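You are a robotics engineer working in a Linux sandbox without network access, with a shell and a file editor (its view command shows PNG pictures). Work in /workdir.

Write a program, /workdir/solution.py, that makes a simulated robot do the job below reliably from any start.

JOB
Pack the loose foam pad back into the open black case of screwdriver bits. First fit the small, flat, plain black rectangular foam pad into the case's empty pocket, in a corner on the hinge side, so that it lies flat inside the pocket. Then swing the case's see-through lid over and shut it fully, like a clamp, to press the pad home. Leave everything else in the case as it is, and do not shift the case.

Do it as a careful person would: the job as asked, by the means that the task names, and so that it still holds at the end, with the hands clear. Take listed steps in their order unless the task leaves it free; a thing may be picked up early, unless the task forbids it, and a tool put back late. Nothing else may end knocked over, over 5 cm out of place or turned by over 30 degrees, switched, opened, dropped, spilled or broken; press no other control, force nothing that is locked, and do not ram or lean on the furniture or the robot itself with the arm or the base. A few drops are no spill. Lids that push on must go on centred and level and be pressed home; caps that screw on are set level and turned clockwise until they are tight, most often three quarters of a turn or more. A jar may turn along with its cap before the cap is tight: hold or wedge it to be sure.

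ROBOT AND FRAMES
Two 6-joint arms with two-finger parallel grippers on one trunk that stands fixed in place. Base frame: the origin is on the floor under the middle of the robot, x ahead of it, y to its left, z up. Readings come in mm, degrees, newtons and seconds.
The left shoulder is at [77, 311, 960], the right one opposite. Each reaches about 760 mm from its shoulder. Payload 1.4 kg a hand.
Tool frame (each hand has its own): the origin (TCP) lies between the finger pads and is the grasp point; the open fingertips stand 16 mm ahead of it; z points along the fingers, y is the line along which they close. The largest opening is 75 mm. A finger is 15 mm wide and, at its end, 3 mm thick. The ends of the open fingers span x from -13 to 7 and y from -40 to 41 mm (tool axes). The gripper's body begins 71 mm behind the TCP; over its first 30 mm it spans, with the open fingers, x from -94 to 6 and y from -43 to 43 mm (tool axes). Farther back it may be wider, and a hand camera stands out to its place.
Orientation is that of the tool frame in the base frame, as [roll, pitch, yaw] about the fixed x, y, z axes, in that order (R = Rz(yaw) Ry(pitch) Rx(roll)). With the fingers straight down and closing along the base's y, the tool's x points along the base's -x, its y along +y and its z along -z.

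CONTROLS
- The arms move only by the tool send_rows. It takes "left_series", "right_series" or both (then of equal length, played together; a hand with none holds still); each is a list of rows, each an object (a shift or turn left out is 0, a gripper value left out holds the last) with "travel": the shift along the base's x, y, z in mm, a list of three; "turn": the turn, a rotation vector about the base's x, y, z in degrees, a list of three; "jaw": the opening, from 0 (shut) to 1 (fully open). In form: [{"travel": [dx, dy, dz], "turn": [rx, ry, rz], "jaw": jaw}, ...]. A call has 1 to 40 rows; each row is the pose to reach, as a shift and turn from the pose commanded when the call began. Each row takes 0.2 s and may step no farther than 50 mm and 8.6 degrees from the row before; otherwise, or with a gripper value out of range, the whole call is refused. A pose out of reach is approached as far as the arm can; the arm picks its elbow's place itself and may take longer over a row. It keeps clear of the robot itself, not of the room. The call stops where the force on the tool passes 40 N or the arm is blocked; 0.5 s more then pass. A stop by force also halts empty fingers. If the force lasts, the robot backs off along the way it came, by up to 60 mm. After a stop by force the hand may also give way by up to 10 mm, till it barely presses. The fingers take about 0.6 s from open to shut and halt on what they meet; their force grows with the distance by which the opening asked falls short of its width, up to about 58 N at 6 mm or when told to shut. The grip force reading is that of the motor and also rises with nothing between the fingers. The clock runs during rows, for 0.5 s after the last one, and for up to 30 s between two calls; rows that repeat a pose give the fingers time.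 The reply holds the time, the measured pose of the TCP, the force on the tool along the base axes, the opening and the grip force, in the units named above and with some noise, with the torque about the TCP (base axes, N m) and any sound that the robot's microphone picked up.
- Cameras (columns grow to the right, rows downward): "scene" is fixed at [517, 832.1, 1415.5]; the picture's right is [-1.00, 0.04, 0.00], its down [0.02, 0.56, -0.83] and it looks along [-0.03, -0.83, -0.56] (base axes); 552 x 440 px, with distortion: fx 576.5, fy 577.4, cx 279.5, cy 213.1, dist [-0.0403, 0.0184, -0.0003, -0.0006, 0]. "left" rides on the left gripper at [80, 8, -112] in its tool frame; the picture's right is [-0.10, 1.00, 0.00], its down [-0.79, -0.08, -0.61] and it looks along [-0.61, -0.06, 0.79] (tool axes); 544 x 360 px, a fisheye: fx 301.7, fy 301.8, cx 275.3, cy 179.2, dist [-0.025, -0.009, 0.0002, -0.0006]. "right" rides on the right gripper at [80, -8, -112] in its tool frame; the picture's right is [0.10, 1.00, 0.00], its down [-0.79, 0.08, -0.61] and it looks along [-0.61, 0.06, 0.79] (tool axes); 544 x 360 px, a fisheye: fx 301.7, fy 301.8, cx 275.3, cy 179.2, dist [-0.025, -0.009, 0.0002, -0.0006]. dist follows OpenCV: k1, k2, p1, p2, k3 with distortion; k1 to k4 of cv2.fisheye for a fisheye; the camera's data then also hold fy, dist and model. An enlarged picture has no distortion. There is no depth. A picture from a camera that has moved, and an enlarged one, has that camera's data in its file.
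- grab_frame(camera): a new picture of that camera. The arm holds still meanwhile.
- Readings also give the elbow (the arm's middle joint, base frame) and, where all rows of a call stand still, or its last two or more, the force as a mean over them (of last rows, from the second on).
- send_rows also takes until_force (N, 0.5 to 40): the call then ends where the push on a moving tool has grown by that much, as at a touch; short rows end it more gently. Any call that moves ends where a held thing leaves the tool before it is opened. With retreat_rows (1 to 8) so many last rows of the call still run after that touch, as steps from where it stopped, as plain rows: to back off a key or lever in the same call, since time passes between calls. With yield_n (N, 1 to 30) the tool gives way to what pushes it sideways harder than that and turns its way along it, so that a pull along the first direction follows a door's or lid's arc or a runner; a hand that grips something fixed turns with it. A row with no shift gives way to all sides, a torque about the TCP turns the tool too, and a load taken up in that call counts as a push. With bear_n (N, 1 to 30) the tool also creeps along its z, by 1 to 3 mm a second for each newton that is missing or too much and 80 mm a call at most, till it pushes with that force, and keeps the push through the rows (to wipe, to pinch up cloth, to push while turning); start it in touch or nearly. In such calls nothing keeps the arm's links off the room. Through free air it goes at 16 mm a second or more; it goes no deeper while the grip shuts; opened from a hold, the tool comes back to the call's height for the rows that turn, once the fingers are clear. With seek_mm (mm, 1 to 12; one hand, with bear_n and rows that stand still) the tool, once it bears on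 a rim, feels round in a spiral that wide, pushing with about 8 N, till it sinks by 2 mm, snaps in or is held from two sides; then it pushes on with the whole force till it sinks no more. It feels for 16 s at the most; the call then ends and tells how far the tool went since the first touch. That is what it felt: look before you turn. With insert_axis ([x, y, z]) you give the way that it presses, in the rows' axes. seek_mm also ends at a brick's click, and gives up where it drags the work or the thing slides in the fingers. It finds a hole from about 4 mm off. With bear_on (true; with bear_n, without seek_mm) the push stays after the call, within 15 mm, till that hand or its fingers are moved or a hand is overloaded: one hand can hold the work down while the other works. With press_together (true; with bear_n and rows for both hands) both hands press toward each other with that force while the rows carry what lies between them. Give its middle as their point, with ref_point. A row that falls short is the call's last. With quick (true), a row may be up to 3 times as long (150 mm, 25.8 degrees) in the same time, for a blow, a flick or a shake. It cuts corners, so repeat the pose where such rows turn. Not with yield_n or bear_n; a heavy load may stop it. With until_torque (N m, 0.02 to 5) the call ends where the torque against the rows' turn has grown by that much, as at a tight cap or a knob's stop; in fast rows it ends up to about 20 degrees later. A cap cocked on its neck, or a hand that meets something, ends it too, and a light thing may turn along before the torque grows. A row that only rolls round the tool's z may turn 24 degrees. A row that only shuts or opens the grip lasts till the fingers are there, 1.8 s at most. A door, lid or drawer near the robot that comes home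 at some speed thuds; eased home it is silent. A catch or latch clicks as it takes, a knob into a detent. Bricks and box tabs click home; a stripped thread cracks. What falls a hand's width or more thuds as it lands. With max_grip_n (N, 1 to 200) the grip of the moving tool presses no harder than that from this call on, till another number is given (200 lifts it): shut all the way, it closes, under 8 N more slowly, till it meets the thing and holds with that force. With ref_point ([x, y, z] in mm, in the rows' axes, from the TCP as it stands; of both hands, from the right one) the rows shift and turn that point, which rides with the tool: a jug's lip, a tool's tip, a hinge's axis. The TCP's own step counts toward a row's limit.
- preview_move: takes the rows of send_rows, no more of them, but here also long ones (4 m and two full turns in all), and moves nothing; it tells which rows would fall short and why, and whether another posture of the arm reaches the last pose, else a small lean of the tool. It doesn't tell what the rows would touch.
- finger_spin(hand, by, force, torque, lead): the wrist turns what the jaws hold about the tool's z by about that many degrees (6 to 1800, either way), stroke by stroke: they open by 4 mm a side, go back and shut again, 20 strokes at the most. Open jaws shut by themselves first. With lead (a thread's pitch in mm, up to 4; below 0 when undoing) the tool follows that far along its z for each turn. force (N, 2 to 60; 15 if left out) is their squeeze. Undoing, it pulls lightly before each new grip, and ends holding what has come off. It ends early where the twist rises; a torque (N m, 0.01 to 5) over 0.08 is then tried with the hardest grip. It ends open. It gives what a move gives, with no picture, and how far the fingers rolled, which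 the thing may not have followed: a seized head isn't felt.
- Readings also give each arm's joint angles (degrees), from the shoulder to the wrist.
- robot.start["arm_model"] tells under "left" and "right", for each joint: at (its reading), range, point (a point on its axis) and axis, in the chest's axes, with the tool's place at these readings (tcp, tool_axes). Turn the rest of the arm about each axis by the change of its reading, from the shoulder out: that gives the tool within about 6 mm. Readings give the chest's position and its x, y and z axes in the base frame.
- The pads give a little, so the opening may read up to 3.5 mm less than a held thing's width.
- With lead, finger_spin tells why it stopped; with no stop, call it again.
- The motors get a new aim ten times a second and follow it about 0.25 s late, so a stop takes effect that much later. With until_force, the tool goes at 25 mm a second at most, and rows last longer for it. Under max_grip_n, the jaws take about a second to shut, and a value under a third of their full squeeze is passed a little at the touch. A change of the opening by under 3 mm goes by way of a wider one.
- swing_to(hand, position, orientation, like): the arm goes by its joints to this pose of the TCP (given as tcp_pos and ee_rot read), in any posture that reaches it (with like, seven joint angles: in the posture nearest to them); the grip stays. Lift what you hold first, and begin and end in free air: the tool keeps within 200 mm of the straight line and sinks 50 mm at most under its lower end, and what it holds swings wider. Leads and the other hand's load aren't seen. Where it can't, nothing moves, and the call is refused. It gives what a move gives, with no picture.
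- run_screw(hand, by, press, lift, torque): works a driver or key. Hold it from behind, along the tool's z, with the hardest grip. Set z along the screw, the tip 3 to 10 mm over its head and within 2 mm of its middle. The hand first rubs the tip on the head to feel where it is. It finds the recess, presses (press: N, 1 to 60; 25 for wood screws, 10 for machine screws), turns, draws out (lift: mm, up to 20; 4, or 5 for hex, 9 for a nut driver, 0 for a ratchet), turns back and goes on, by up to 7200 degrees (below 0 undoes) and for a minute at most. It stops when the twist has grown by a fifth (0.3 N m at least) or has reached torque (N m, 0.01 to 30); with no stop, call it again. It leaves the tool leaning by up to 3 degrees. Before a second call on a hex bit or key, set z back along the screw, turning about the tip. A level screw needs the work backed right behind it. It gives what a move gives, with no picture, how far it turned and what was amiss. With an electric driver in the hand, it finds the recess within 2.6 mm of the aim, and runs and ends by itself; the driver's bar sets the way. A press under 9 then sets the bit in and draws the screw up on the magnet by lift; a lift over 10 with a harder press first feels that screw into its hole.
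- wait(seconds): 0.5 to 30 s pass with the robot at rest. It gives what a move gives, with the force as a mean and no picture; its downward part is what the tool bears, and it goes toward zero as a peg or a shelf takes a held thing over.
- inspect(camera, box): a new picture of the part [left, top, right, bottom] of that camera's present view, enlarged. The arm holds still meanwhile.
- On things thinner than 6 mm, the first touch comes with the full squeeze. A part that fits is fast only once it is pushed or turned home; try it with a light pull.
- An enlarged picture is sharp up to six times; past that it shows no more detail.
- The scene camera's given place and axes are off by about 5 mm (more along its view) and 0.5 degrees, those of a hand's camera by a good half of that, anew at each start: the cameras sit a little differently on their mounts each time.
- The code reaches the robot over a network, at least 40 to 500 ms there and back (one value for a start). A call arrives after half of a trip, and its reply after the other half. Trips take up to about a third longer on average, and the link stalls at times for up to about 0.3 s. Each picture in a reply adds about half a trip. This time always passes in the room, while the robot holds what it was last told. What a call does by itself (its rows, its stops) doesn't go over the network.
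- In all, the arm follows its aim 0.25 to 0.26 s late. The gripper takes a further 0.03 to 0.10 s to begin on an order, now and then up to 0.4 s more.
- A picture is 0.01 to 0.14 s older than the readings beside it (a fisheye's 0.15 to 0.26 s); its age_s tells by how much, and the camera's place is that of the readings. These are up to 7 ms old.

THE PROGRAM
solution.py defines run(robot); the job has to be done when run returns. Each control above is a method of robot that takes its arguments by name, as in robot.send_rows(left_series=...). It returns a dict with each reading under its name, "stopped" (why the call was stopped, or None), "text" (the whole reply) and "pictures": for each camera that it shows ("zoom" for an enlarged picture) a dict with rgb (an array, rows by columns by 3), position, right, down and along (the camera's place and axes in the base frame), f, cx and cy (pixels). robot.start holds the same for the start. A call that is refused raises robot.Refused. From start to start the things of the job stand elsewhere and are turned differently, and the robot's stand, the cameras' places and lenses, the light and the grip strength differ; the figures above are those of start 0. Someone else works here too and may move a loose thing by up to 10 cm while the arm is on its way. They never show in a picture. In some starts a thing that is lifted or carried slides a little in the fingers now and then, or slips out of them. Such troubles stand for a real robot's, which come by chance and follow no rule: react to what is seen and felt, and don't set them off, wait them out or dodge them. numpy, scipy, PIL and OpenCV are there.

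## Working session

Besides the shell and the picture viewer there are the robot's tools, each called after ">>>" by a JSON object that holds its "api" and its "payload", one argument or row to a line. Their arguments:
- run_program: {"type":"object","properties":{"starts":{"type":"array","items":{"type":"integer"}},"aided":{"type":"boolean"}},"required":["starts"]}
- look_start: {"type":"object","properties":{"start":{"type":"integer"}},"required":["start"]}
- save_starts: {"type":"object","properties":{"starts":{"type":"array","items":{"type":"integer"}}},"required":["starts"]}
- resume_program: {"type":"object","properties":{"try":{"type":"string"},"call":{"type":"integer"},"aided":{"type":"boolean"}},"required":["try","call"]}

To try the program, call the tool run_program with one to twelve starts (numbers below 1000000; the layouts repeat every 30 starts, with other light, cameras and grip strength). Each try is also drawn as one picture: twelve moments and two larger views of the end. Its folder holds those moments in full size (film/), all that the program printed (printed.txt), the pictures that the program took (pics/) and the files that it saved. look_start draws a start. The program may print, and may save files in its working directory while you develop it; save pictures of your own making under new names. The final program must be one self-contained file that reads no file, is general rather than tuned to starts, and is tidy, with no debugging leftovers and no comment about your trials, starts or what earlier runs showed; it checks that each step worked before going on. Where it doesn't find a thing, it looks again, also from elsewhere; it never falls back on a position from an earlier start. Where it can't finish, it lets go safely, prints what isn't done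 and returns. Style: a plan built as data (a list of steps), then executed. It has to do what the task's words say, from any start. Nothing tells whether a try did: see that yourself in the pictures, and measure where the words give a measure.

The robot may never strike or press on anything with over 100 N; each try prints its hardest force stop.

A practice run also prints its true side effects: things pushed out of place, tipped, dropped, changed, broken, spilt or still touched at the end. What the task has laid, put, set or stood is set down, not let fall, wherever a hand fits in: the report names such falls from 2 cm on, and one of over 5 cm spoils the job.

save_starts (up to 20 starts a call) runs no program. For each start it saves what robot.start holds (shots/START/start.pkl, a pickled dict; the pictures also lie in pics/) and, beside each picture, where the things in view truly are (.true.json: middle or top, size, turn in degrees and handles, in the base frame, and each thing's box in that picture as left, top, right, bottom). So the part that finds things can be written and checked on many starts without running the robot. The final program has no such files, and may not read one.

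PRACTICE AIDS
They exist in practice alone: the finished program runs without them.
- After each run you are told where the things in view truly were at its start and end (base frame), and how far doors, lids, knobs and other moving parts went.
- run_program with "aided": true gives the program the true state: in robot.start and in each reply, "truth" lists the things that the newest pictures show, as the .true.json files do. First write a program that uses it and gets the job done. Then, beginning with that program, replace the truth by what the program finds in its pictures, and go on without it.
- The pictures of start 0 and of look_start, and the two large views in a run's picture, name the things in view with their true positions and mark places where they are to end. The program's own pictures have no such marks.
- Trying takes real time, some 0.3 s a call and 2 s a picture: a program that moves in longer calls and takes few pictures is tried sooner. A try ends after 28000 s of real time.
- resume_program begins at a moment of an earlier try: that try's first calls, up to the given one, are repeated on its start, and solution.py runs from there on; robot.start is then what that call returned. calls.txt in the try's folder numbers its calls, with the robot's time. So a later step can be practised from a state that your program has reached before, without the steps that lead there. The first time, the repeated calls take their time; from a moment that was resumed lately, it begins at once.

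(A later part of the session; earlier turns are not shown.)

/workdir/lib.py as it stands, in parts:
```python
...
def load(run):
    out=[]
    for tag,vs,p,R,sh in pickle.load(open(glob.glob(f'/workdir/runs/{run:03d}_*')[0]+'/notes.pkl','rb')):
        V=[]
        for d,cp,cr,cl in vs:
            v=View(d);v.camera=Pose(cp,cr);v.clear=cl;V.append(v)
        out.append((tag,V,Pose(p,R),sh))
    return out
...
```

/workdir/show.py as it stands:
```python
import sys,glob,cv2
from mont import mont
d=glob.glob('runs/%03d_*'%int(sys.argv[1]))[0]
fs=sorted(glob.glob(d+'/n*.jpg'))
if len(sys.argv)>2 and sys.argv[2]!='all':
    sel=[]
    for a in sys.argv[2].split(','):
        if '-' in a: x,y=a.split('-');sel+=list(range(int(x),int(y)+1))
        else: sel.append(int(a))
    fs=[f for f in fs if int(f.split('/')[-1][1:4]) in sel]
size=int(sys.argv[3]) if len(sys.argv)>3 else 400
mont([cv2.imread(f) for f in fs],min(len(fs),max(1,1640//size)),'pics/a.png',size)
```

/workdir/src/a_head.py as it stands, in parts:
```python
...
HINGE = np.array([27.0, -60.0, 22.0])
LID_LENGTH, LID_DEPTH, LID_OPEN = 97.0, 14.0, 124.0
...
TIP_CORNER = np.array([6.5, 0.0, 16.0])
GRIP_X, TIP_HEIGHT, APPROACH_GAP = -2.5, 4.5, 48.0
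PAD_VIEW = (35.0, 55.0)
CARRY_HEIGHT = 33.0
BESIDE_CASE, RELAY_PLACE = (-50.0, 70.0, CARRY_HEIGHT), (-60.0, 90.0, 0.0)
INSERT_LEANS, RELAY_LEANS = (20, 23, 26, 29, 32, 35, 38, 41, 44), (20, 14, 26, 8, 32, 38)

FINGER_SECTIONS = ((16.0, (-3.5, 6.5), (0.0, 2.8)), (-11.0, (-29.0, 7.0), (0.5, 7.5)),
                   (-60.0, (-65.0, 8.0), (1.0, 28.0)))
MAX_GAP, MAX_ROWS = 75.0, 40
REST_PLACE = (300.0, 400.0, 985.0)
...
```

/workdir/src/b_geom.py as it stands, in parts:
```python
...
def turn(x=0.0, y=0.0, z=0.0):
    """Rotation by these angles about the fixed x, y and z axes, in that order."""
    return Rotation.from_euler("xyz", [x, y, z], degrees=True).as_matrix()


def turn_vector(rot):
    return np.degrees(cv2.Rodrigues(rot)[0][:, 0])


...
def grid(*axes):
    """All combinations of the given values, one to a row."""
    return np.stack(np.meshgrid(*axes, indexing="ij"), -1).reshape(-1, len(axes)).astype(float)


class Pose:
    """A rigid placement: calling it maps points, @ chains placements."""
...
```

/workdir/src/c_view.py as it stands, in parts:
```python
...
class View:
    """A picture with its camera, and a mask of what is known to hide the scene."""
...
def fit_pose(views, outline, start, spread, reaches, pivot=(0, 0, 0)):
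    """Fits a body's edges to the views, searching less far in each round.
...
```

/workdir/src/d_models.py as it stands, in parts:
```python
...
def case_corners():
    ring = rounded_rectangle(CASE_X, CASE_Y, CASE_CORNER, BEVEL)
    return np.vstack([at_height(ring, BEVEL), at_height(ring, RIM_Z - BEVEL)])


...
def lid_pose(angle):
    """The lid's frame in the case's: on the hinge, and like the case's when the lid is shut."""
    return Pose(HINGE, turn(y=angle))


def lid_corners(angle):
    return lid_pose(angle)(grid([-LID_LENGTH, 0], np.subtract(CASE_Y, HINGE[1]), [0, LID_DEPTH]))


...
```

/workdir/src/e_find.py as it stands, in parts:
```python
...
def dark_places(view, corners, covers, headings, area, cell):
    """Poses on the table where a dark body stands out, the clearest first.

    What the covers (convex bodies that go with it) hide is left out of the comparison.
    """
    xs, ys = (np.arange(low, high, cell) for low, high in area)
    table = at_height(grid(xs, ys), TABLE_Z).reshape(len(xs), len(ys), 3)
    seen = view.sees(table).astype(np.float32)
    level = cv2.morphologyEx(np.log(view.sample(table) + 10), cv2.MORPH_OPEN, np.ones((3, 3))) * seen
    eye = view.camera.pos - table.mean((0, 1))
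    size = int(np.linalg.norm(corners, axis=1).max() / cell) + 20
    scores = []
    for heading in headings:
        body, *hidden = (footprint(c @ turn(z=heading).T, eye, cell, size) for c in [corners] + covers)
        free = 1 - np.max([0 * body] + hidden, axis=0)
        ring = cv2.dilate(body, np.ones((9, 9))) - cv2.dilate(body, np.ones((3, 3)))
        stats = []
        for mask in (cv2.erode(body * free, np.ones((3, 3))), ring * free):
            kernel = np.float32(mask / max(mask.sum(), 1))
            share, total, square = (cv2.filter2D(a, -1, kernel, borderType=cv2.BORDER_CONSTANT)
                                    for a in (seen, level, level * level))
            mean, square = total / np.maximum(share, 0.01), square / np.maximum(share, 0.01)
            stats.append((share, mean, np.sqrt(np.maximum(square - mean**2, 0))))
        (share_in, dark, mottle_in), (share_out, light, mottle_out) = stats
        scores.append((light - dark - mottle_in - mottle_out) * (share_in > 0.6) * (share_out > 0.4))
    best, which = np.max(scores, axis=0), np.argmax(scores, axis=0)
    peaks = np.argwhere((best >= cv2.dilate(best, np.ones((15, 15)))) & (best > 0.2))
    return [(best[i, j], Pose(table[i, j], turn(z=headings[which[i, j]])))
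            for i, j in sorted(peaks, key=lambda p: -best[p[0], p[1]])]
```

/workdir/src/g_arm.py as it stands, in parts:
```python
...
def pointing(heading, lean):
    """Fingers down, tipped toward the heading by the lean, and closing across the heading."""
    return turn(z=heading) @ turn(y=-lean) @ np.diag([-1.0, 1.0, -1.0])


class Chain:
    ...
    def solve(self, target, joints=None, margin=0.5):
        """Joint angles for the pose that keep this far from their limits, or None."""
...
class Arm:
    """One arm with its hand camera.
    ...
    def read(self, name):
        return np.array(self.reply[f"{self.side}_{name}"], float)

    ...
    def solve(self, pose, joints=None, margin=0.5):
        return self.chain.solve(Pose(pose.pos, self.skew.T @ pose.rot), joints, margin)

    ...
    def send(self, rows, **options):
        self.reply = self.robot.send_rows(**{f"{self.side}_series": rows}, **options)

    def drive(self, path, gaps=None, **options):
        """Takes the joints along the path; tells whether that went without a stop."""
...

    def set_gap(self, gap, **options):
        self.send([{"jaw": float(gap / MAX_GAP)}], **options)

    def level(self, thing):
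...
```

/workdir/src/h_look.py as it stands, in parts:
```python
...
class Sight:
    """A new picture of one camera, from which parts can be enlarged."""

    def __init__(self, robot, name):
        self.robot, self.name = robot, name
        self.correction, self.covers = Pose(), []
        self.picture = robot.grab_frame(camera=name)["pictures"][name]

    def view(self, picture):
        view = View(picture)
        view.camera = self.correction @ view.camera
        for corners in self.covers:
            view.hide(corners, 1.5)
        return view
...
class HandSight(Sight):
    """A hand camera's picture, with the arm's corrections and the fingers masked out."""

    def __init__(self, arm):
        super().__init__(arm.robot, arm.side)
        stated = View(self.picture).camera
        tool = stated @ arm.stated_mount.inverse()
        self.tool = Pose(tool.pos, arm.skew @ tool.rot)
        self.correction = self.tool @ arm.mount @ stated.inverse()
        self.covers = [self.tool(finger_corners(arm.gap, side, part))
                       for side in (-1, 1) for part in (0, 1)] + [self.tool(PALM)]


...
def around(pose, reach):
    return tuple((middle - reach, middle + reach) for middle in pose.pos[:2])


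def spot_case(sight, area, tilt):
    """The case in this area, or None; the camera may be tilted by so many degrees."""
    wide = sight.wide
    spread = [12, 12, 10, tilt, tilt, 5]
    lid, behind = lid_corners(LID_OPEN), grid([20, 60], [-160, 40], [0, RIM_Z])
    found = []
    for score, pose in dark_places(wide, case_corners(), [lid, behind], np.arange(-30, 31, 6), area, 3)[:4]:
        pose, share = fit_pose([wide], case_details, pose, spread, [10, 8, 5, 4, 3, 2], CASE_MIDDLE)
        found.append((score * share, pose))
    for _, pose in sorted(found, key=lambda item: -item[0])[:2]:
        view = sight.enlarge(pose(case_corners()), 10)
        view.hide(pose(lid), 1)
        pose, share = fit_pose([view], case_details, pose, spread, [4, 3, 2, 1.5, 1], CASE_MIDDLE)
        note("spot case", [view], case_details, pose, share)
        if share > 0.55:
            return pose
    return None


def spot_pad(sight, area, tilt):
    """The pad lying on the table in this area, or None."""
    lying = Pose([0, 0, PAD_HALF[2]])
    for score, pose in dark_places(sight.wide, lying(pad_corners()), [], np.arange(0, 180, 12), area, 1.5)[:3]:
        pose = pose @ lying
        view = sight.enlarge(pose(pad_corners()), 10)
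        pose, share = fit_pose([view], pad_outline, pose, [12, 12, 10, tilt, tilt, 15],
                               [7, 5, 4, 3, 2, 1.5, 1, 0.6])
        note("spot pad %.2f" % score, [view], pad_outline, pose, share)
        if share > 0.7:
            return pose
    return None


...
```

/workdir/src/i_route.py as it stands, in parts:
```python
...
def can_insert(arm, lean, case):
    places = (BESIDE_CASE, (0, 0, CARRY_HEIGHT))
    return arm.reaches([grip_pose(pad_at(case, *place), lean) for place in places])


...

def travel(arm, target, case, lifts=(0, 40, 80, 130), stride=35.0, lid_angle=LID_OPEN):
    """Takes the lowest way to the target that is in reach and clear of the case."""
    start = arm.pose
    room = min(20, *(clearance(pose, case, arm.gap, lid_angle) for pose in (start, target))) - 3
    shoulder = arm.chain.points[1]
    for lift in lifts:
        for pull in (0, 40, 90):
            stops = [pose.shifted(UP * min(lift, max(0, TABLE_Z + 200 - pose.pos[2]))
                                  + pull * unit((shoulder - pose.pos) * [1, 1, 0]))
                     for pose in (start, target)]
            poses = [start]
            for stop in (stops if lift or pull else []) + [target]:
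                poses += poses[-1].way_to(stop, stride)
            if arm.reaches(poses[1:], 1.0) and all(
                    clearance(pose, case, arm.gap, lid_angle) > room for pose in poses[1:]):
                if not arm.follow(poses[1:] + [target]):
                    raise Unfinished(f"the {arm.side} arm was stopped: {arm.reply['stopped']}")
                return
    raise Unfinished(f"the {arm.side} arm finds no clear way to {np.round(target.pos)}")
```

View /workdir/pics/a.png

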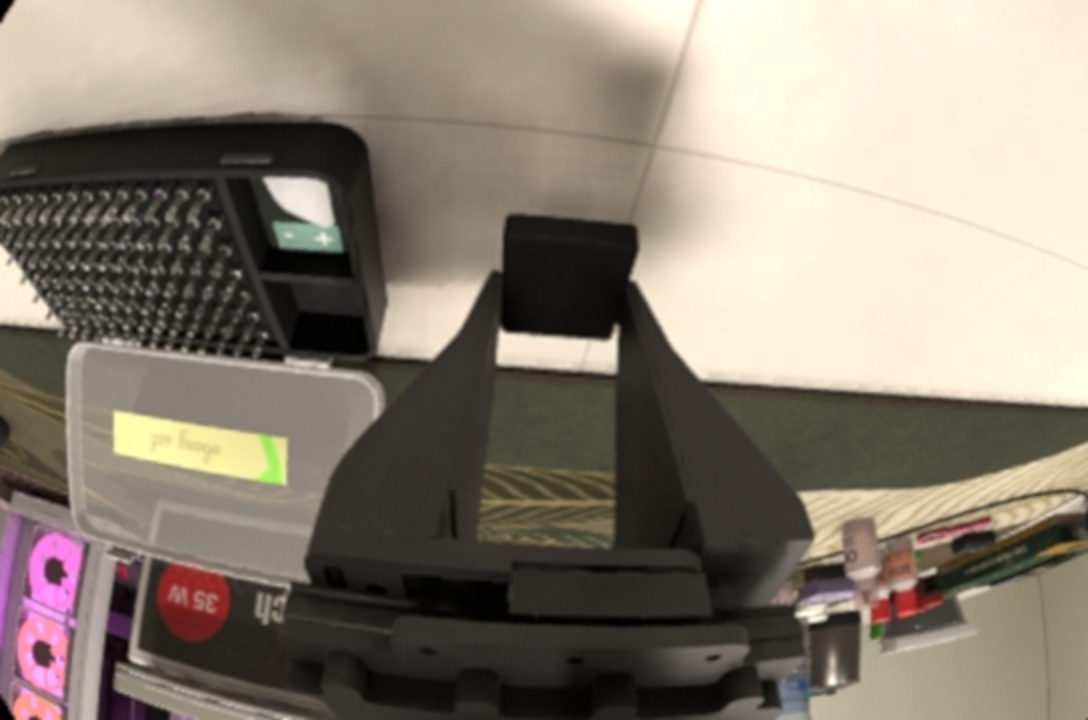

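```bash
cd /workdir && python - <<'E'
import re
s=open('src/e_find.py').read()
s=s.replace('''    xs, ys = (np.arange(low, high, cell) for low, high in area)
''','''    size = int(np.linalg.norm(corners, axis=1).max() / cell) + 20
    xs, ys = (np.arange(low - size * cell, high + size * cell, cell) for low, high in area)
''').replace('''    size = int(np.linalg.norm(corners, axis=1).max() / cell) + 20
    scores = []''','''    scores = []''').replace('''    best, which = np.max(scores, axis=0), np.argmax(scores, axis=0)
''','''    table, scores = table[size:-size, size:-size], np.array(scores)[:, size:-size, size:-size]
    best, which = scores.max(0), scores.argmax(0)
''')
open('src/e_find.py','w').write(s)
E
cat > t16.py <<'E'
from lib import *
import time
from PIL import Image
def pic(p):
    d=json.load(open(p+'.json'));d['rgb']=np.array(Image.open(p+'.png').convert('RGB'));return d
N=load(17);v=N[-1][1][0]
w=View(pic('runs/017_start29/pics/040_right'));w.camera=Pose(v.camera.pos,v.camera.rot@View(v.data).camera.rot.T@w.camera.rot)
lid, behind = lid_corners(LID_OPEN), grid([20, 60], [-160, 40], [0, RIM_Z])
t=time.time()
for sc,p in dark_places(w,case_corners(),[lid,behind],np.arange(-30,31,6),around(Pose([542,-40,720]),60),3):
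    q,sh=fit_pose([w],case_details,p,[12,12,10,4,4,5],[10,8,5,4,3,2],CASE_MIDDLE)
    print(sc,p.pos,p.heading,q.pos,turn_vector(q.rot),sh,time.time()-t)
E
OMP_NUM_THREADS=1 python t16.py
```

```text
0.5440232 [539. -40. 720.] 0.0 [540.58 -46.19 719.05] [ 0.37  0.2  -2.52] 0.75625 1.2548391819000244
```

>>> {"api": "run_program", "payload": {
  "starts": [29],
  "aided": true
}}

```text
start 29: the program crashed; ended at 55 s after 58 calls; force stops 0; side effects: bit case is still touched; case foam is still touched; picture: runs/018_start29/film.png
truly, at the start (base frame, mm): foam pad middle [395.0, 52.0, 724.0], turned 108.0 degrees; bit case pocket top [542.0, -40.0, 723.0], turned -90.0 degrees; bit case lid middle [607.0, -100.0, 778.0], turned to 123.8 degrees (shut 0.0, open 180.0); small opening pick middle [490.0, -39.0, 733.0], turned -90.0 degrees; bit magnetiser middle [497.0, -40.0, 727.0], turned -90.0 degrees; star bit middle [495.0, -99.0, 737.0], turned -90.0 degrees; flat bit middle [483.0, -163.0, 737.0], turned -90.0 degrees; square bit middle [483.0, -155.0, 737.0], turned -90.0 degrees; flat bit middle [483.0, -171.0, 737.0], turned -90.0 degrees; square bit middle [483.0, -147.0, 737.0], turned -90.0 degrees; square bit middle [483.0, -139.0, 737.0], turned -90.0 degrees; hex bit middle [483.0, -131.0, 737.0], turned -90.0 degrees; star bit middle [508.0, -91.0, 737.0], turned -90.0 degrees; hex bit middle [483.0, -115.0, 737.0], turned -90.0 degrees; star bit middle [495.0, -107.0, 737.0], turned -90.0 degrees; star bit middle [508.0, -99.0, 737.0], turned -90.0 degrees
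truly, at the end (base frame, mm): foam pad middle [543.0, -40.0, 746.0], turned 90.0 degrees; bit case pocket top [542.0, -40.0, 723.0], turned -90.0 degrees; bit case lid middle [607.0, -100.0, 778.0], turned to 123.8 degrees (shut 0.0, open 180.0); cross bit middle [544.0, -67.0, 737.0], turned -90.0 degrees; cross bit middle [532.0, -67.0, 737.0], turned -90.0 degrees; cross bit middle [556.0, -67.0, 737.0], turned -90.0 degrees; cross bit middle [520.0, -67.0, 737.0], turned -90.0 degrees; cross bit middle [544.0, -75.0, 737.0], turned -90.0 degrees; cross bit middle [532.0, -75.0, 737.0], turned -90.0 degrees; cross bit middle [556.0, -75.0, 737.0], turned -90.0 degrees; cross bit middle [520.0, -75.0, 737.0], turned -90.0 degrees; cross bit middle [508.0, -67.0, 737.0], turned -90.0 degrees; cross bit middle [544.0, -83.0, 737.0], turned -90.0 degrees; cross bit middle [532.0, -83.0, 737.0], turned -90.0 degrees; cross bit middle [556.0, -83.0, 737.0], turned -90.0 degrees; cross bit middle [508.0, -75.0, 737.0], turned -90.0 degrees
truly, parts that move: bit case lid turns from 0 (shut) to 180 (open) degrees: 123.8 at the start, 123.8 to 123.8 on the way, 123.8 at the end
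.17]
  beside pos [489.78  31.42 756.28] rot [ 0.08 -0.09] hd 0.3 share 1.00
    tips in pad frame [ -3.65 -15.13  -3.52  -3.52  15.07  -3.99] gap 30.2 7.4
held [ 1.84 -0.01 13.7 ] [-0.89 -0.08 -0.25]
  spot case pos [539.95 -45.93 719.23] rot [0.29 0.32] hd -2.6 share 0.79
skew [-0.05 -1.58  0.01] [540.22 -46.2  719.92]
  pad pos [519.61 -10.73 755.69] rot [-0.3  -0.64] hd -2.3 share 0.89
  case pos [543.75 -45.49 718.13] rot [-0.36  0.  ] hd -1.9 share 0.84
  >> rel [-24.88  33.82  32.91] [ 0.23  0.4  -0.41] true (array([-24. ,  33. ,  31.5]), 89.0, 1)
skew [ 0.3  -1.59  0.  ] [543.76 -45.18 717.91]
  pad pos [544.05 -42.99 752.75] rot [ 0.23 -0.25] hd -1.9 share 0.58
  case pos [544.22 -43.59 717.87] rot [-0.04  0.13] hd -2.0 share 0.90
  >> rel [-0.14  0.59 30.51] [ 0.3  -0.32  0.08] true (array([ 0. ,  1. , 28.5]), 90.0, 0)
skew [ 0.34 -1.72  0.  ] [544.34 -43.56 717.88]
    settle [ 1.5   0.1  -1.02  0.03 -0.07 -0.04]
    settle [ 0.8   0.3   0.48  0.03 -0.17 -0.04]
    settle [-0.7  -0.5   0.28  0.03 -0.07 -0.04]
    settle [-1.   -1.1   1.08 -0.15  0.24 -0.11]
    settle [ 1.6  -0.2   1.28  0.11 -0.37  0.19]
    settle [ 1.3   0.7  -0.42  0.11 -0.37  0.19]
    settle [ 0.7  -0.3  -0.42  0.13 -0.07 -0.11]
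    settle [ 0.   -0.2  -1.12 -0.06 -0.17 -0.08]
  pad pos [545.37 -42.51 748.52] rot [0.13 0.16] hd -1.8 share 0.56
  case pos [544.35 -43.28 717.87] rot [ 0.03 -0.02] hd -2.0 share 0.87
  >> rel [ 1.21  1.12 26.11] [0.06 0.15 0.1 ] true (array([ 1. ,  1. , 24.5]), 90.0, 1)
skew [ 0.31 -1.7   0.  ] [544.33 -43.3  717.87]
  pad pos [545.45 -42.53 748.46] rot [0.09 0.16] hd -1.8 share 0.55
  case pos [544.25 -43.26 717.88] rot [ 0.01 -0.01] hd -1.9 share 0.88
  >> rel [ 1.31  1.09 26.12] [0.05 0.16 0.09] true (array([ 2. ,  1. , 24.5]), 90.0, 1)
skew [ 0.3  -1.69  0.  ] [544.24 -43.27 717.88]
Traceback (most recent call last):
  File "solution.py", line 4, in run
    try: go(robot)
         ~~^^^^^^^
  File "solution.py", line 44, in go
    else: A.sink((case.inverse()@A.pose@held).pos[2]-4.5-16);trace('sunk',A.read('contact_force'),A.read('mean force'))
                                                                                                  ~~~~~~^^^^^^^^^^^^^^
  File "<string>", line 449, in read
KeyError: 'right_mean force'
```

```bash
cd /workdir && head -40 runs/018_start29/printed.txt; tail -3 runs/018_start29/calls.txt | cut -c1-600; python show.py 18 11-19 400
```

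```text
  spot case pos [541.75 -37.55 729.2 ] rot [1.   0.39] hd 0.1 share 0.93
  spot pad 0.92 pos [394.33  54.38 735.71] rot [ 0.47 -0.07] hd 17.4 share 0.92
right 20 True
  fingers pos [357.39  44.56 793.62] rot [-177.35    0.01] hd -162.8 share 1.00
mount [ 0.56 -2.44 -3.22]
  spot pad 0.68 pos [393.88  46.87 722.23] rot [0.12 1.26] hd 16.3 share 1.00
skew [ 0.24 -1.25  0.  ] [395.49  47.18 723.07]
  fingers pos [392.99  46.46 756.35] rot [-176.98    0.11] hd -163.2 share 0.98
mount [ 0.59 -2.43 -3.32]
  hover pos [397.    47.24 723.36] rot [0.06 0.02] hd 15.9 share 1.00
    tips in pad frame [ -4.6  -24.83  15.99  -5.17  25.37  15.66] gap 50.2 0.0
skew [ 0.19 -1.28  0.  ] [397.02  47.21 723.36]
    settle [-0.37  0.2  -0.18 -0.1   0.27  0.13]
  low pos [397.11  47.08 723.37] rot [-0.07  0.  ] hd 15.9 share 1.00
    tips in pad frame [ -2.33 -21.71   0.08  -2.32  22.29   0.19] gap 44.0 0.0
skew [ 0.25 -1.27  0.  ] [397.11  47.09 723.37]
  at pos [397.08  47.13 723.48] rot [-0.01 -0.  ] hd 15.9 share 1.00
    tips in pad frame [ -2.33 -21.77  -0.05  -2.31  22.24   0.07] gap 44.0 0.0
  gripped pos [397.86  46.63 724.06] rot [ 0.65 -0.05] hd 15.9 share 1.00
    tips in pad frame [ -3.57 -15.08  -3.47  -3.46  15.12  -3.91] gap 30.2 7.6
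  lifted pos [397.28  46.5  753.12] rot [0.65 0.08] hd 16.0 share 1.00
    tips in pad frame [ -3.59 -15.08  -3.48  -3.5   15.11  -3.91] gap 30.2 8.2
held [ 1.91 -0.06 13.75] [-0.82 -0.1  -0.17]
  beside pos [489.78  31.42 756.28] rot [ 0.08 -0.09] hd 0.3 share 1.00
    tips in pad frame [ -3.65 -15.13  -3.52  -3.52  15.07  -3.99] gap 30.2 7.4
held [ 1.84 -0.01 13.7 ] [-0.89 -0.08 -0.25]
  spot case pos [539.95 -45.93 719.23] rot [0.29 0.32] hd -2.6 share 0.79
skew [-0.05 -1.58  0.01] [540.22 -46.2  719.92]
  pad pos [519.61 -10.73 755.69] rot [-0.3  -0.64] hd -2.3 share 0.89
  case pos [543.75 -45.49 718.13] rot [-0.36  0.  ] hd -1.9 share 0.84
  >> rel [-24.88  33.82  32.91] [ 0.23  0.4  -0.41] true (array([-24. ,  33. ,  31.5]), 89.0, 1)
skew [ 0.3  -1.59  0.  ] [543.76 -45.18 717.91]
  pad pos [544.05 -42.99 752.75] rot [ 0.23 -0.25] hd -1.9 share 0.58
  case pos [544.22 -43.59 717.87] rot [-0.04  0.13] hd -2.0 share 0.90
  >> rel [-0.14  0.59 30.51] [ 0.3  -0.32  0.08] true (array([ 0. ,  1. , 28.5]), 90.0, 0)
skew [ 0.34 -1.72  0.  ] [544.34 -43.56 717.88]
    settle [ 1.5   0.1  -1.02  0.03 -0.07 -0.04]
    settle [ 0.8   0.3   0.48  0.03 -0.17 -0.04]
    settle [-0.7  -0.5   0.28  0.03 -0.07 -0.04]
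    settle [-1.   -1.1   1.08 -0.15  0.24 -0.11]
56 51.6 s inspect
57 52.0 s grab_frame
58 54.5 s send_rows
```

View /workdir/pics/a.png

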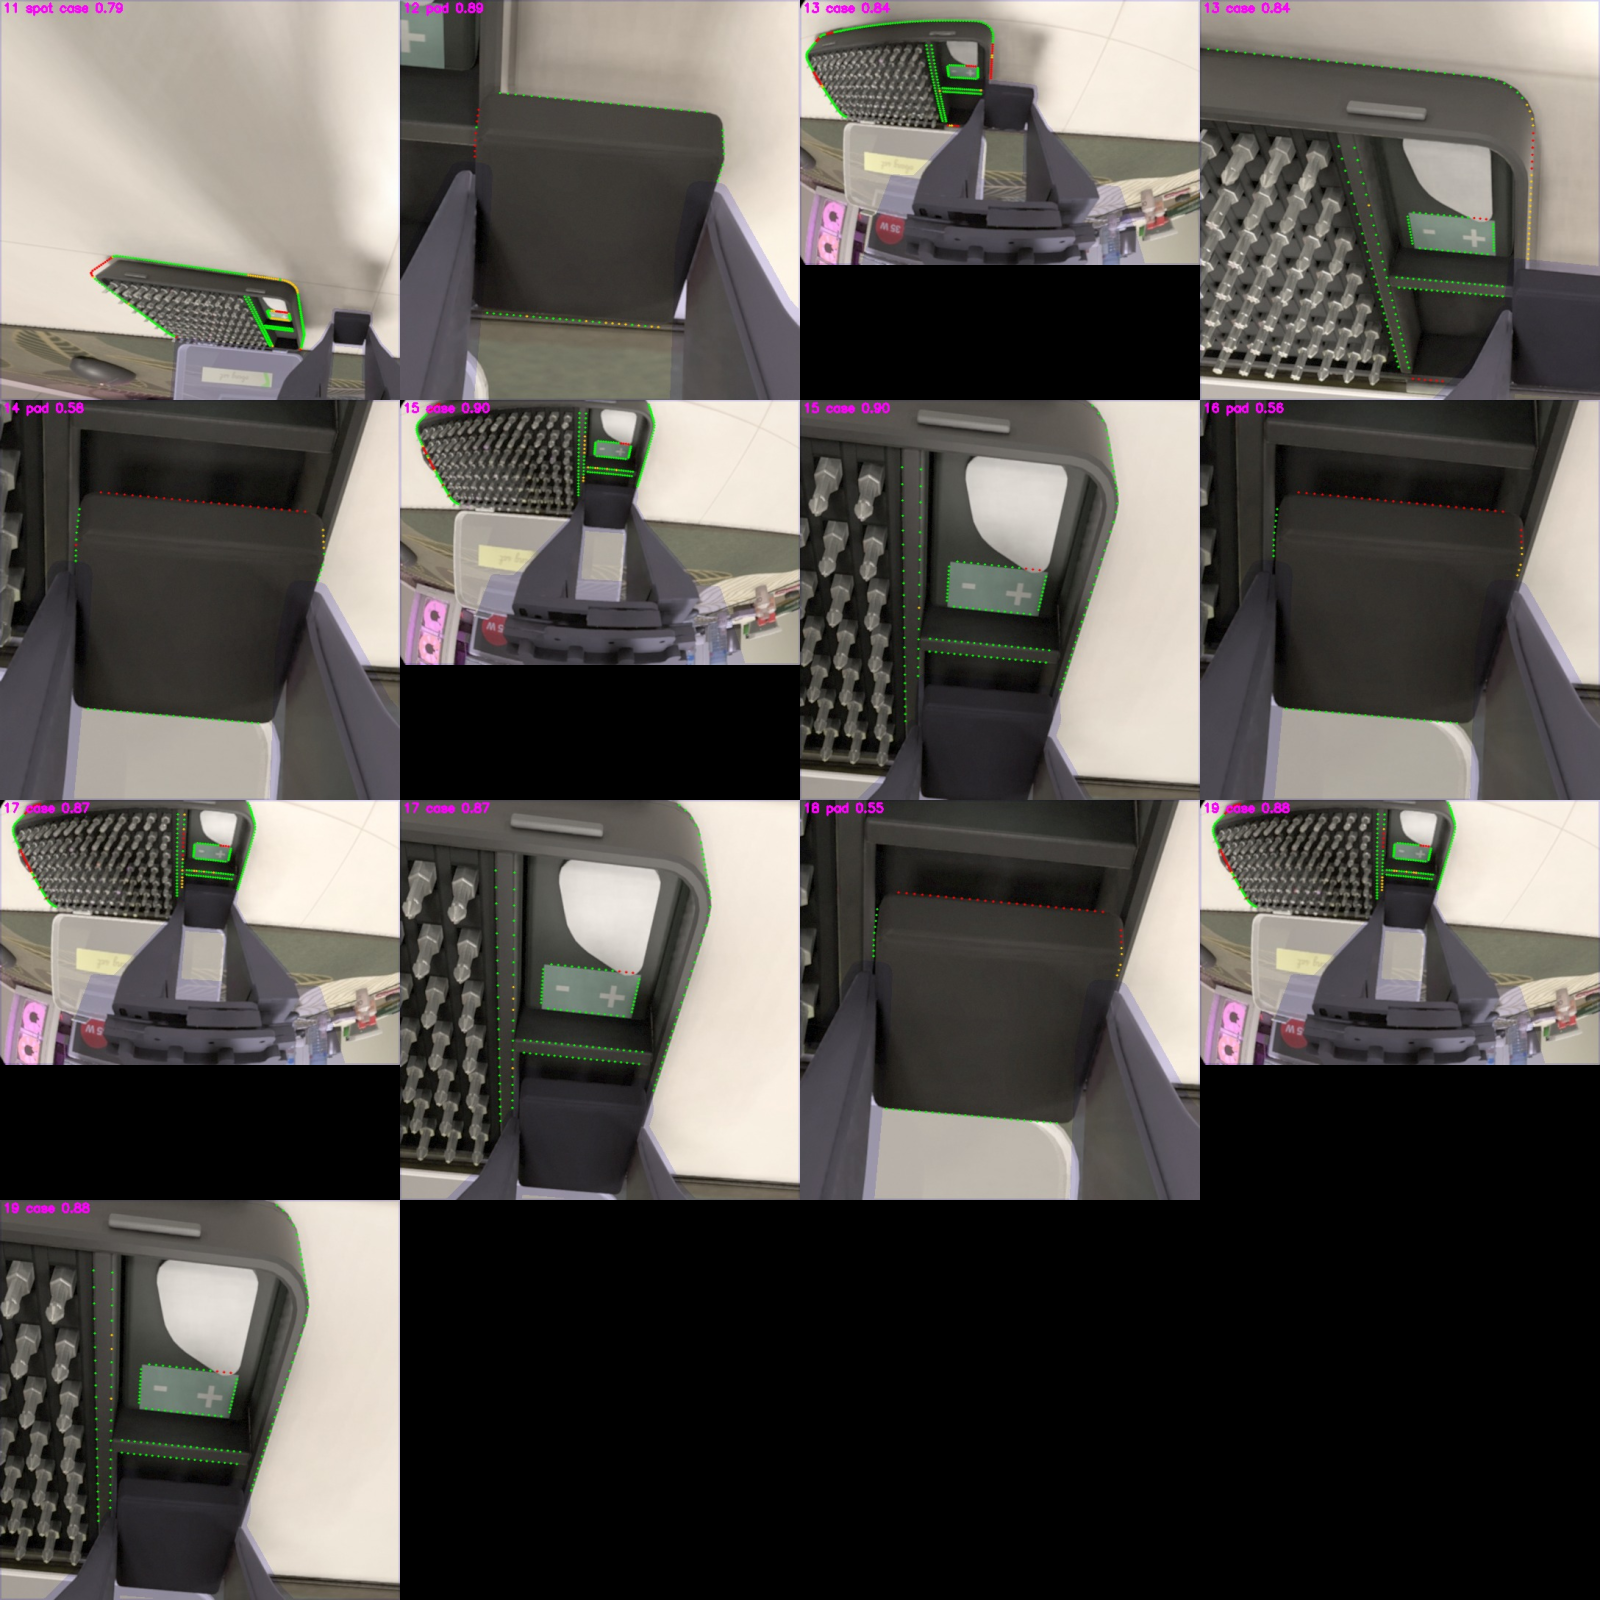

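```bash
cd /workdir && cat > t17.py <<'E'
from lib import *
for run in (17,18):
    for tag,V,p,sh in load(run)[2:11]:
        c=View(V[0].data).camera
        print(run,tag,c.pos,p.pos)
E
OMP_NUM_THREADS=1 python t17.py; python show.py 18 6-10 530
```

```text
17 fingers [251.7   0.8 874.3] [357.64  45.48 793.76]
17 spot pad 0.67 [251.7   0.9 874.2] [394.41  47.43 721.8 ]
17 fingers [288.8   6.9 837.3] [393.24  46.71 756.67]
17 hover [288.8   6.9 837.3] [396.9   47.42 723.4 ]
17 low [289.    8.5 819.9] [397.26  48.22 723.73]
17 at [290.3  10.  820.1] [397.03  48.06 723.54]
17 gripped [290.3   9.9 820. ] [396.93  49.12 724.5 ]
17 lifted [289.3   9.2 847.8] [396.01  48.66 752.31]
17 beside [377.1  25.1 853.8] [490.44  33.74 758.04]
18 fingers [251.    0.3 874.5] [357.39  44.56 793.62]
18 spot pad 0.68 [251.1   0.3 874.5] [393.88  46.87 722.23]
18 fingers [288.5   7.  837. ] [392.99  46.46 756.35]
18 hover [288.5   7.  837. ] [397.    47.24 723.36]
18 low [289.7   7.9 820. ] [397.11  47.08 723.37]
18 at [289.7   7.9 820. ] [397.08  47.13 723.48]
18 gripped [289.6   7.7 817.4] [397.86  46.63 724.06]
18 lifted [289.1   7.3 846.5] [397.28  46.5  753.12]
18 beside [374.8  24.6 849.4] [489.78  31.42 756.28]
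```

```bash
cd /workdir && ls runs; ls runs/010*; cat runs/010*/solution.py | head -80; tail -60 runs/010*/printed.txt | cut -c1-260
```

```text
003_start1
004_start3
005_start1
006_start1
007_start3
008_start0
008_start19
009_start11
010_start0
011_start8
012_start8
013_start26
013_start8
014_start8
015_start8
016_start29
017_start29
018_start29
calls.txt
film
film.png
pics
printed.txt
solution.py
import sys;sys.path.insert(0,'/workdir')
from lib import *
def truth(rep,name):
    for t in rep['truth']:
        if t['name']==name: return t
def run(robot):
    A=Arm(robot,'right')
    case=Pose(np.array(truth(robot.start,'bit case pocket')['top'])-[0,0,3])
    def state(tag):
        r=robot.grab_frame(camera='scene')
        l=truth(r,'bit case lid');p=truth(r,'bit case pocket')
        print(tag,l and (l['now'],l['pivot']),'short',A.short,A.reversed*1,A.read('contact_force'),A.reply['stopped'],[x for x in A.reply['text'].split('\n') if 'sound' in x.lower()])
    hinge=case([27,-70,22])
    def at(phi,lean,e,clear,gap=75):
        c,s=np.cos(np.radians(phi)),np.sin(np.radians(phi))
        C=hinge+97*np.array([-c,0,s])+14*np.array([s,0,c])
        rot=turn(y=-lean)@pointing(90,0)
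        far=np.sign(rot[0,1])
        return Pose(C-rot@[0,far*(gap/2-clear),16-e],rot)
    for lean in range(0,50,2):
        if A.chain.solve(at(124,lean,22,14),None,3) is not None: break
    print('lean',lean)
    A.move(at(124,lean,-40,12).shifted([-30,0,20]),at(124,lean,-20,12),stride=35);state('above')
    A.move(at(124,lean,18,12),stride=10);state('behind')
    robot.inspect(camera='right',box=[120,20,420,320])
    A.move(at(124,lean,18,0),stride=5);state('touch')
    for phi in (118,112,104,96,88,80,70,60):
        A.move(at(phi,lean,18,0),stride=5);state(phi)
        if phi in(104,80,60): robot.inspect(camera='right',box=[120,20,420,320])
lean 32
above (123.8, [619.0, -100.0, 742.0]) short [ 0.02  0.4   1.06  0.4   0.09 -0.03] [0 0 0 0 0 0] [-13.6  -6.   -0.3] None []
behind (123.8, [619.0, -100.0, 742.0]) short [ 0.1  -0.77 -1.64 -1.05  0.17  0.02] [0 0 0 0 0 0] [-11.3  -6.2   2.3] None []
touch (122.9, [619.0, -100.0, 742.0]) short [-0.01  0.78  1.45  0.02 -0.26 -0.05] [1 1 1 1 0 1] [ 8.1  3.1 -1.4] None []
118 (116.2, [619.0, -100.0, 742.0]) short [-0.01 -0.35 -0.77 -0.97 -0.28  0.03] [0 0 0 0 1 0] [ 0.9  0.1 -2. ] None []
112 (109.2, [619.0, -100.0, 742.0]) short [ 0.1  -0.6  -0.99 -0.47 -0.07  0.15] [0 0 0 0 0 0] [-7.  -4.2 -0.3] None []
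104 (102.7, [619.0, -100.0, 742.0]) short [ 0.15  0.36  0.6   0.29 -0.1   0.  ] [0 0 0 0 0 0] [ 7.8  4.1 -1.3] None []
96 (92.7, [619.0, -100.0, 742.0]) short [ 0.02  0.27  0.54  0.8   0.08 -0.14] [0 0 0 0 0 0] [11.6  4.7 -1.6] None []
88 (84.9, [619.0, -100.0, 742.0]) short [-0.08  0.08  0.04  0.22  0.18  0.04] [0 0 0 0 0 0] [ 9.3  5.1 -1.2] None []
80 (77.6, [619.0, -100.0, 742.0]) short [-0.08 -0.4  -0.57 -0.33  0.07 -0.14] [0 0 0 0 0 0] [ 9.2  4.3 -1.8] None []
70 (68.3, [619.0, -100.0, 742.0]) short [0.05 0.35 0.57 0.45 0.22 0.29] [0 0 0 0 0 0] [ 6.   2.8 -2. ] None []
60 (12.7, [619.0, -100.0, 742.0]) short [-0.04 -0.12 -0.57 -0.63 -0.11  0.01] [0 0 0 0 0 0] [ 4.8  2.9 -2.1] None []
```

View /workdir/runs/010_start0/film.png

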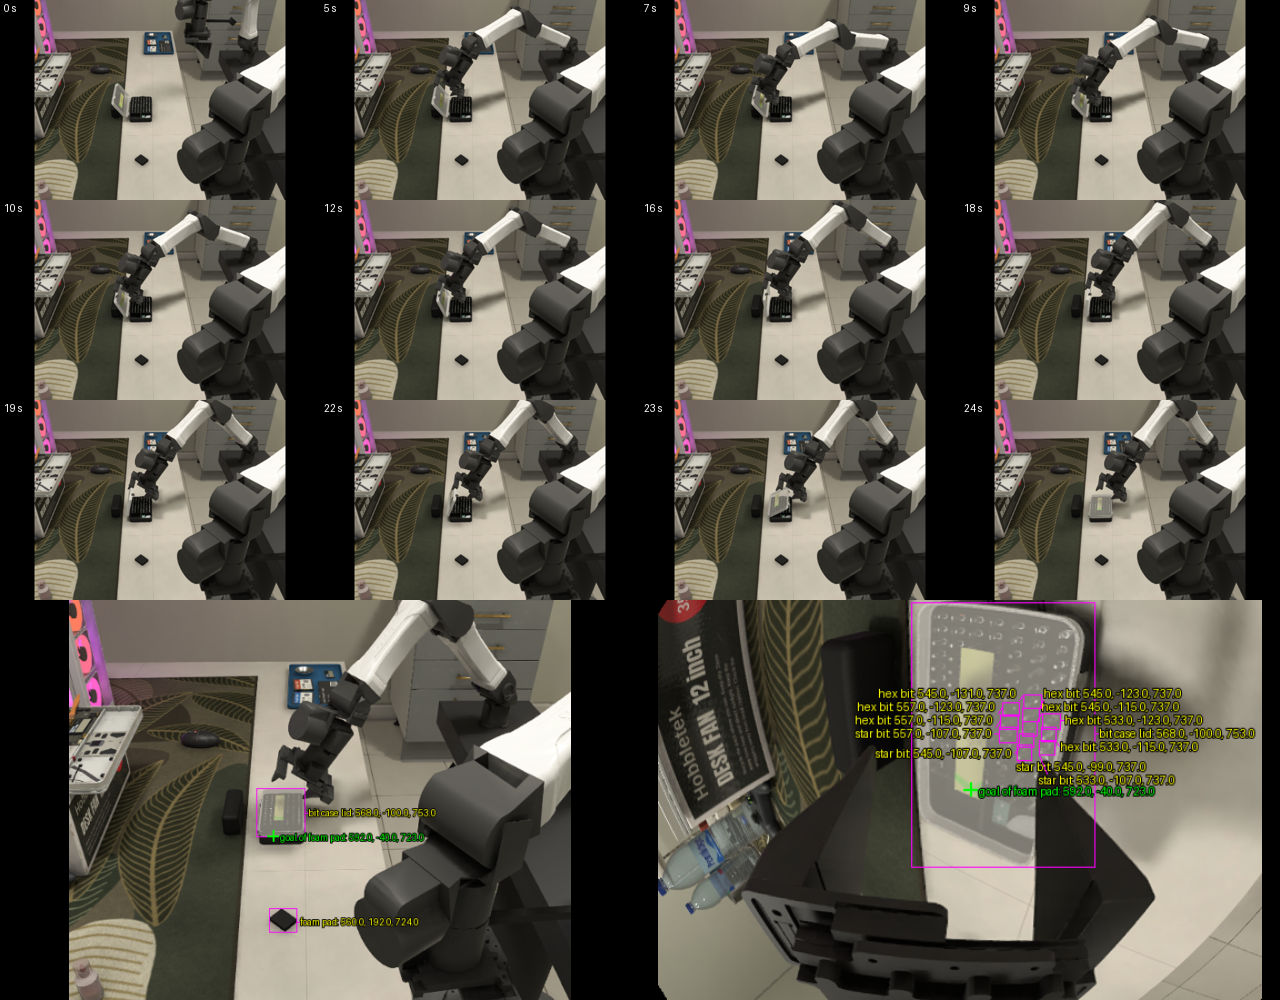

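```bash
cd /workdir && cat runs/010*/calls.txt | tail -8; ls runs/010*/pics; python - <<'E'
import json,glob
for s in range(30):
    t=json.load(open(glob.glob(f'shots/{s}/pics/*scene.true.json')[0]))
    t=t if isinstance(t,list) else t.get('things',t)
    d={x['name']:x for x in t}
    print(s,d['bit case pocket']['top'],d['bit case lid']['now'],d['foam pad']['centre'],d['foam pad']['yaw'])
print(d['bit case lid'],d['foam pad'],d['bit case pocket'])
E
```

```text
19 19.2 s send_rows
20 19.4 s grab_frame
21 19.7 s inspect
22 21.3 s send_rows
23 21.5 s grab_frame
24 23.1 s send_rows
25 23.4 s grab_frame
26 23.7 s inspect
000_left.json
000_left.png
000_right.json
000_right.png
000_scene.json
000_scene.png
002_scene.json
002_scene.png
004_scene.json
004_scene.png
005_zoom.json
005_zoom.png
007_scene.json
007_scene.png
009_scene.json
009_scene.png
011_scene.json
011_scene.png
013_scene.json
013_scene.png
014_zoom.json
014_zoom.png
016_scene.json
016_scene.png
018_scene.json
018_scene.png
020_scene.json
020_scene.png
021_zoom.json
021_zoom.png
023_scene.json
023_scene.png
025_scene.json
025_scene.png
026_zoom.json
026_zoom.png
0 [592.0, -40.0, 723.0] 123.8 [560.0, 192.0, 724.0] -134.0
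1 [542.0, -40.0, 723.0] 123.8 [486.0, 39.0, 724.0] 153.0
2 [542.0, -40.0, 723.0] 123.8 [555.0, 242.0, 724.0] 47.0
3 [492.0, -90.0, 723.0] 123.8 [485.0, 139.0, 724.0] 109.0
4 [592.0, -40.0, 723.0] 123.8 [510.0, 196.0, 724.0] -148.0
5 [542.0, -90.0, 723.0] 123.8 [521.0, -6.0, 724.0] -123.0
6 [542.0, 10.0, 723.0] 123.8 [514.0, 245.0, 724.0] 20.0
7 [492.0, -40.0, 723.0] 123.8 [471.0, 242.0, 724.0] -127.0
8 [542.0, -90.0, 723.0] 123.8 [457.0, 83.0, 724.0] -114.0
9 [542.0, -90.0, 723.0] 123.8 [468.0, 124.0, 724.0] -86.0
10 [542.0, 10.0, 723.0] 123.8 [553.0, 239.0, 724.0] -6.0
11 [542.0, -40.0, 723.0] 123.8 [459.0, 183.0, 724.0] -20.0
12 [542.0, -90.0, 723.0] 123.8 [490.0, 101.0, 724.0] 84.0
13 [592.0, 10.0, 723.0] 123.8 [589.0, 187.0, 724.0] -49.0
14 [492.0, -40.0, 723.0] 123.8 [394.0, 152.0, 724.0] 153.0
15 [542.0, 10.0, 723.0] 123.8 [552.0, 183.0, 724.0] -80.0
16 [592.0, -90.0, 723.0] 123.8 [557.0, 39.0, 724.0] 73.0
17 [492.0, -40.0, 723.0] 123.8 [417.0, 112.0, 724.0] -146.0
18 [542.0, 10.0, 723.0] 123.8 [494.0, 279.0, 724.0] -30.0
19 [492.0, 10.0, 723.0] 123.8 [478.0, 260.0, 724.0] 80.0
20 [542.0, -90.0, 723.0] 123.8 [544.0, 147.0, 724.0] -46.0
21 [592.0, -90.0, 723.0] 123.8 [471.0, -49.0, 724.0] -24.0
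22 [542.0, -90.0, 723.0] 123.8 [423.0, 47.0, 724.0] -133.0
23 [492.0, -90.0, 723.0] 123.8 [444.0, 140.0, 724.0] 76.0
24 [492.0, -90.0, 723.0] 123.8 [392.0, 86.0, 724.0] -53.0
25 [492.0, -40.0, 723.0] 123.8 [462.0, 135.0, 724.0] 91.0
26 [492.0, -90.0, 723.0] 123.8 [500.0, 116.0, 724.0] 173.0
27 [542.0, -40.0, 723.0] 123.8 [505.0, 161.0, 724.0] -118.0
28 [492.0, 10.0, 723.0] 123.8 [329.0, 181.0, 724.0] 135.0
29 [542.0, -40.0, 723.0] 123.8 [395.0, 52.0, 724.0] 108.0
{'name': 'bit case lid', 'centre': [607.0, -100.0, 778.0], 'handles': [[628.0, -100.0, 819.0]], 'moves': 'turns', 'axis': [0.0, 1.0, 0.0], 'pivot': [569.0, -100.0, 742.0], 'now': 123.8, 'shut_open': [0.0, 180.0], 'box': [389, 244, 493, 357]} {'name': 'foam pad', 'centre': [395.0, 52.0, 724.0], 'size': [31.0, 39.0, 9.0], 'yaw': 108.0, 'tilt': 0, 'foot_top_z': [720.0, 729.0], 'box': [249, 288, 279, 309]} {'name': 'bit case pocket', 'top': [542.0, -40.0, 723.0], 'size': [30.0, 38.0], 'yaw': -90.0}
```

```bash
cd /workdir && python - <<'E'
s=open('src/g_arm.py').read()
s=s.replace('''    def set_gap(self, gap, **options):
        self.send([{"jaw": float(gap / MAX_GAP)}], **options)
''','''    def set_gap(self, gap):
        """Works the fingers, with the joints' lead taken off so that the arm stays put."""
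        self.drive([self.joints])
        self.send([{"jaw": float(gap / MAX_GAP)}], max_grip_n=GRIP_FORCE)
''')
open('src/g_arm.py','w').write(s)
s=open('src/a_head.py').read()
s=s.replace("PAD_VIEW = (35.0, 55.0)\n","PAD_VIEW = (35.0, 55.0)\nGRIP_FORCE, RELEASE_GAP, PRESS_FORCE = 10.0, 36.0, 8.0\nPOCKET_MIDDLE = (0.5, -0.2)\nLOOKOUTS = ((350.0, 200.0, 900.0), (400.0, 60.0, 900.0))\nLID_GRASP_Y, LID_OVERLAP = -95.0, 18.0\nPRESS_SPOT = (-57.0, -60.0, 36.0)\nMAX_SETBACKS = 10\n")
s=s.replace("(20, 23, 26, 29, 32, 35, 38, 41, 44)","(20, 23, 26, 29, 32, 35)")
open('src/a_head.py','w').write(s)
s=open('src/h_look.py').read()
s=s.replace('''enlarged."""

    def __init__(self, robot, name):''','''enlarged."""

    tilt = 0.7

    def __init__(self, robot, name):''').replace('''masked out."""

''','''masked out."""

    tilt = 4.0

''').replace('def spot_case(sight, area, tilt):\n    """The case in this area, or None; the camera may be tilted by so many degrees."""','def spot_case(sight, area):\n    """The case in this area, or None."""').replace('def spot_pad(sight, area, tilt)','def spot_pad(sight, area)').replace('tilt, tilt','sight.tilt, sight.tilt')
open('src/h_look.py','w').write(s)
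s=open('src/i_route.py').read()
s=s.replace('''def travel(arm''','''def lid_grasp(case, angle, lean, gap=MAX_GAP, overlap=LID_OVERLAP, behind=0.0):
    """The tool astride the lid's free edge, the far finger against its outer corner."""
    corner = lid_pose(angle)([-LID_LENGTH, LID_GRASP_Y - HINGE[1], LID_DEPTH])
    rot = turn(y=-lean) @ pointing(90, 0)
    touch = [0, np.sign(rot[0, 1]) * (gap / 2 - behind), TIP_CORNER[2] - overlap]
    return case @ Pose(corner - rot @ touch, rot)


def lid_sweep(case, lean):
    """Poses and openings that draw the lid over, then let it down on the near finger."""
    angles = np.arange(LID_OPEN, 29, -2.0)
    gaps = np.interp(angles, [72, 96], [26, MAX_GAP])
    return [lid_grasp(case, angle, np.clip(90 - angle, lean, 50), gap)
            for angle, gap in zip(angles, gaps)], gaps


def travel(arm''')
open('src/i_route.py','w').write(s)
E
cat > t18.py <<'E'
from lib import *
class R: pass
robot=R();robot.start=pickle.load(open('shots/0/start.pkl','rb'))
arms=[Arm(robot,'right'),Arm(robot,'left')]
print(arms[0].chain.limits)
for x in (492,542,592):
  for y in (-90,-40,10):
    case=Pose([x,y,720]);out=[]
    for A in arms:
        out.append([l for l in range(14,50,3) if can_insert(A,l,case)][:1])
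    A=arms[0]
    for lean in (0,8,16,24,28,32,36):
        P=[lid_grasp(case,124,lean,overlap=-20,behind=12),lid_grasp(case,124,lean,behind=12)]+lid_sweep(case,lean)[0]
        j=None;J=[]
        for p in P:
            j=A.solve(p,j,2)
            if j is None: break
            J.append(j)
        if j is not None: J=np.array(J);out.append((lean,int(J[:,2].min()),int(np.minimum(J-A.chain.limits[:,0],A.chain.limits[:,1]-J)[:,[0,1,3,4,5]].min())))
    print(x,y,out)
E
OMP_NUM_THREADS=1 python t18.py
```

```text
[[-148.  173.]
 [ -88.  118.]
 [   2.  175.]
 [ -88.   88.]
 [   2.  178.]
 [-118.  118.]]
492 -90 [[14], [32], (8, 54, 25), (16, 72, 42), (24, 85, 46), (28, 90, 46), (32, 95, 45), (36, 99, 45)]
492 -40 [[14], [23], (8, 40, 18), (16, 63, 38), (24, 77, 51), (28, 82, 51), (32, 87, 51), (36, 92, 50)]
492 10 [[20], [14], (16, 49, 30), (24, 65, 48), (28, 72, 54), (32, 77, 54), (36, 82, 54)]
542 -90 [[14], [44], (16, 45, 31), (24, 64, 44), (28, 72, 44), (32, 78, 44), (36, 83, 43)]
542 -40 [[20], [32], (16, 25, 22), (24, 54, 45), (28, 62, 49), (32, 69, 48), (36, 75, 48)]
542 10 [[29], [23], (24, 36, 36), (28, 48, 47), (32, 56, 53), (36, 63, 52)]
592 -90 [[26], [], (24, 27, 34), (28, 44, 42), (32, 54, 42), (36, 62, 42)]
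592 -40 [[32], [44], (28, 20, 35), (32, 40, 46), (36, 51, 46)]
592 10 [[41], [35], (36, 30, 39)]
```

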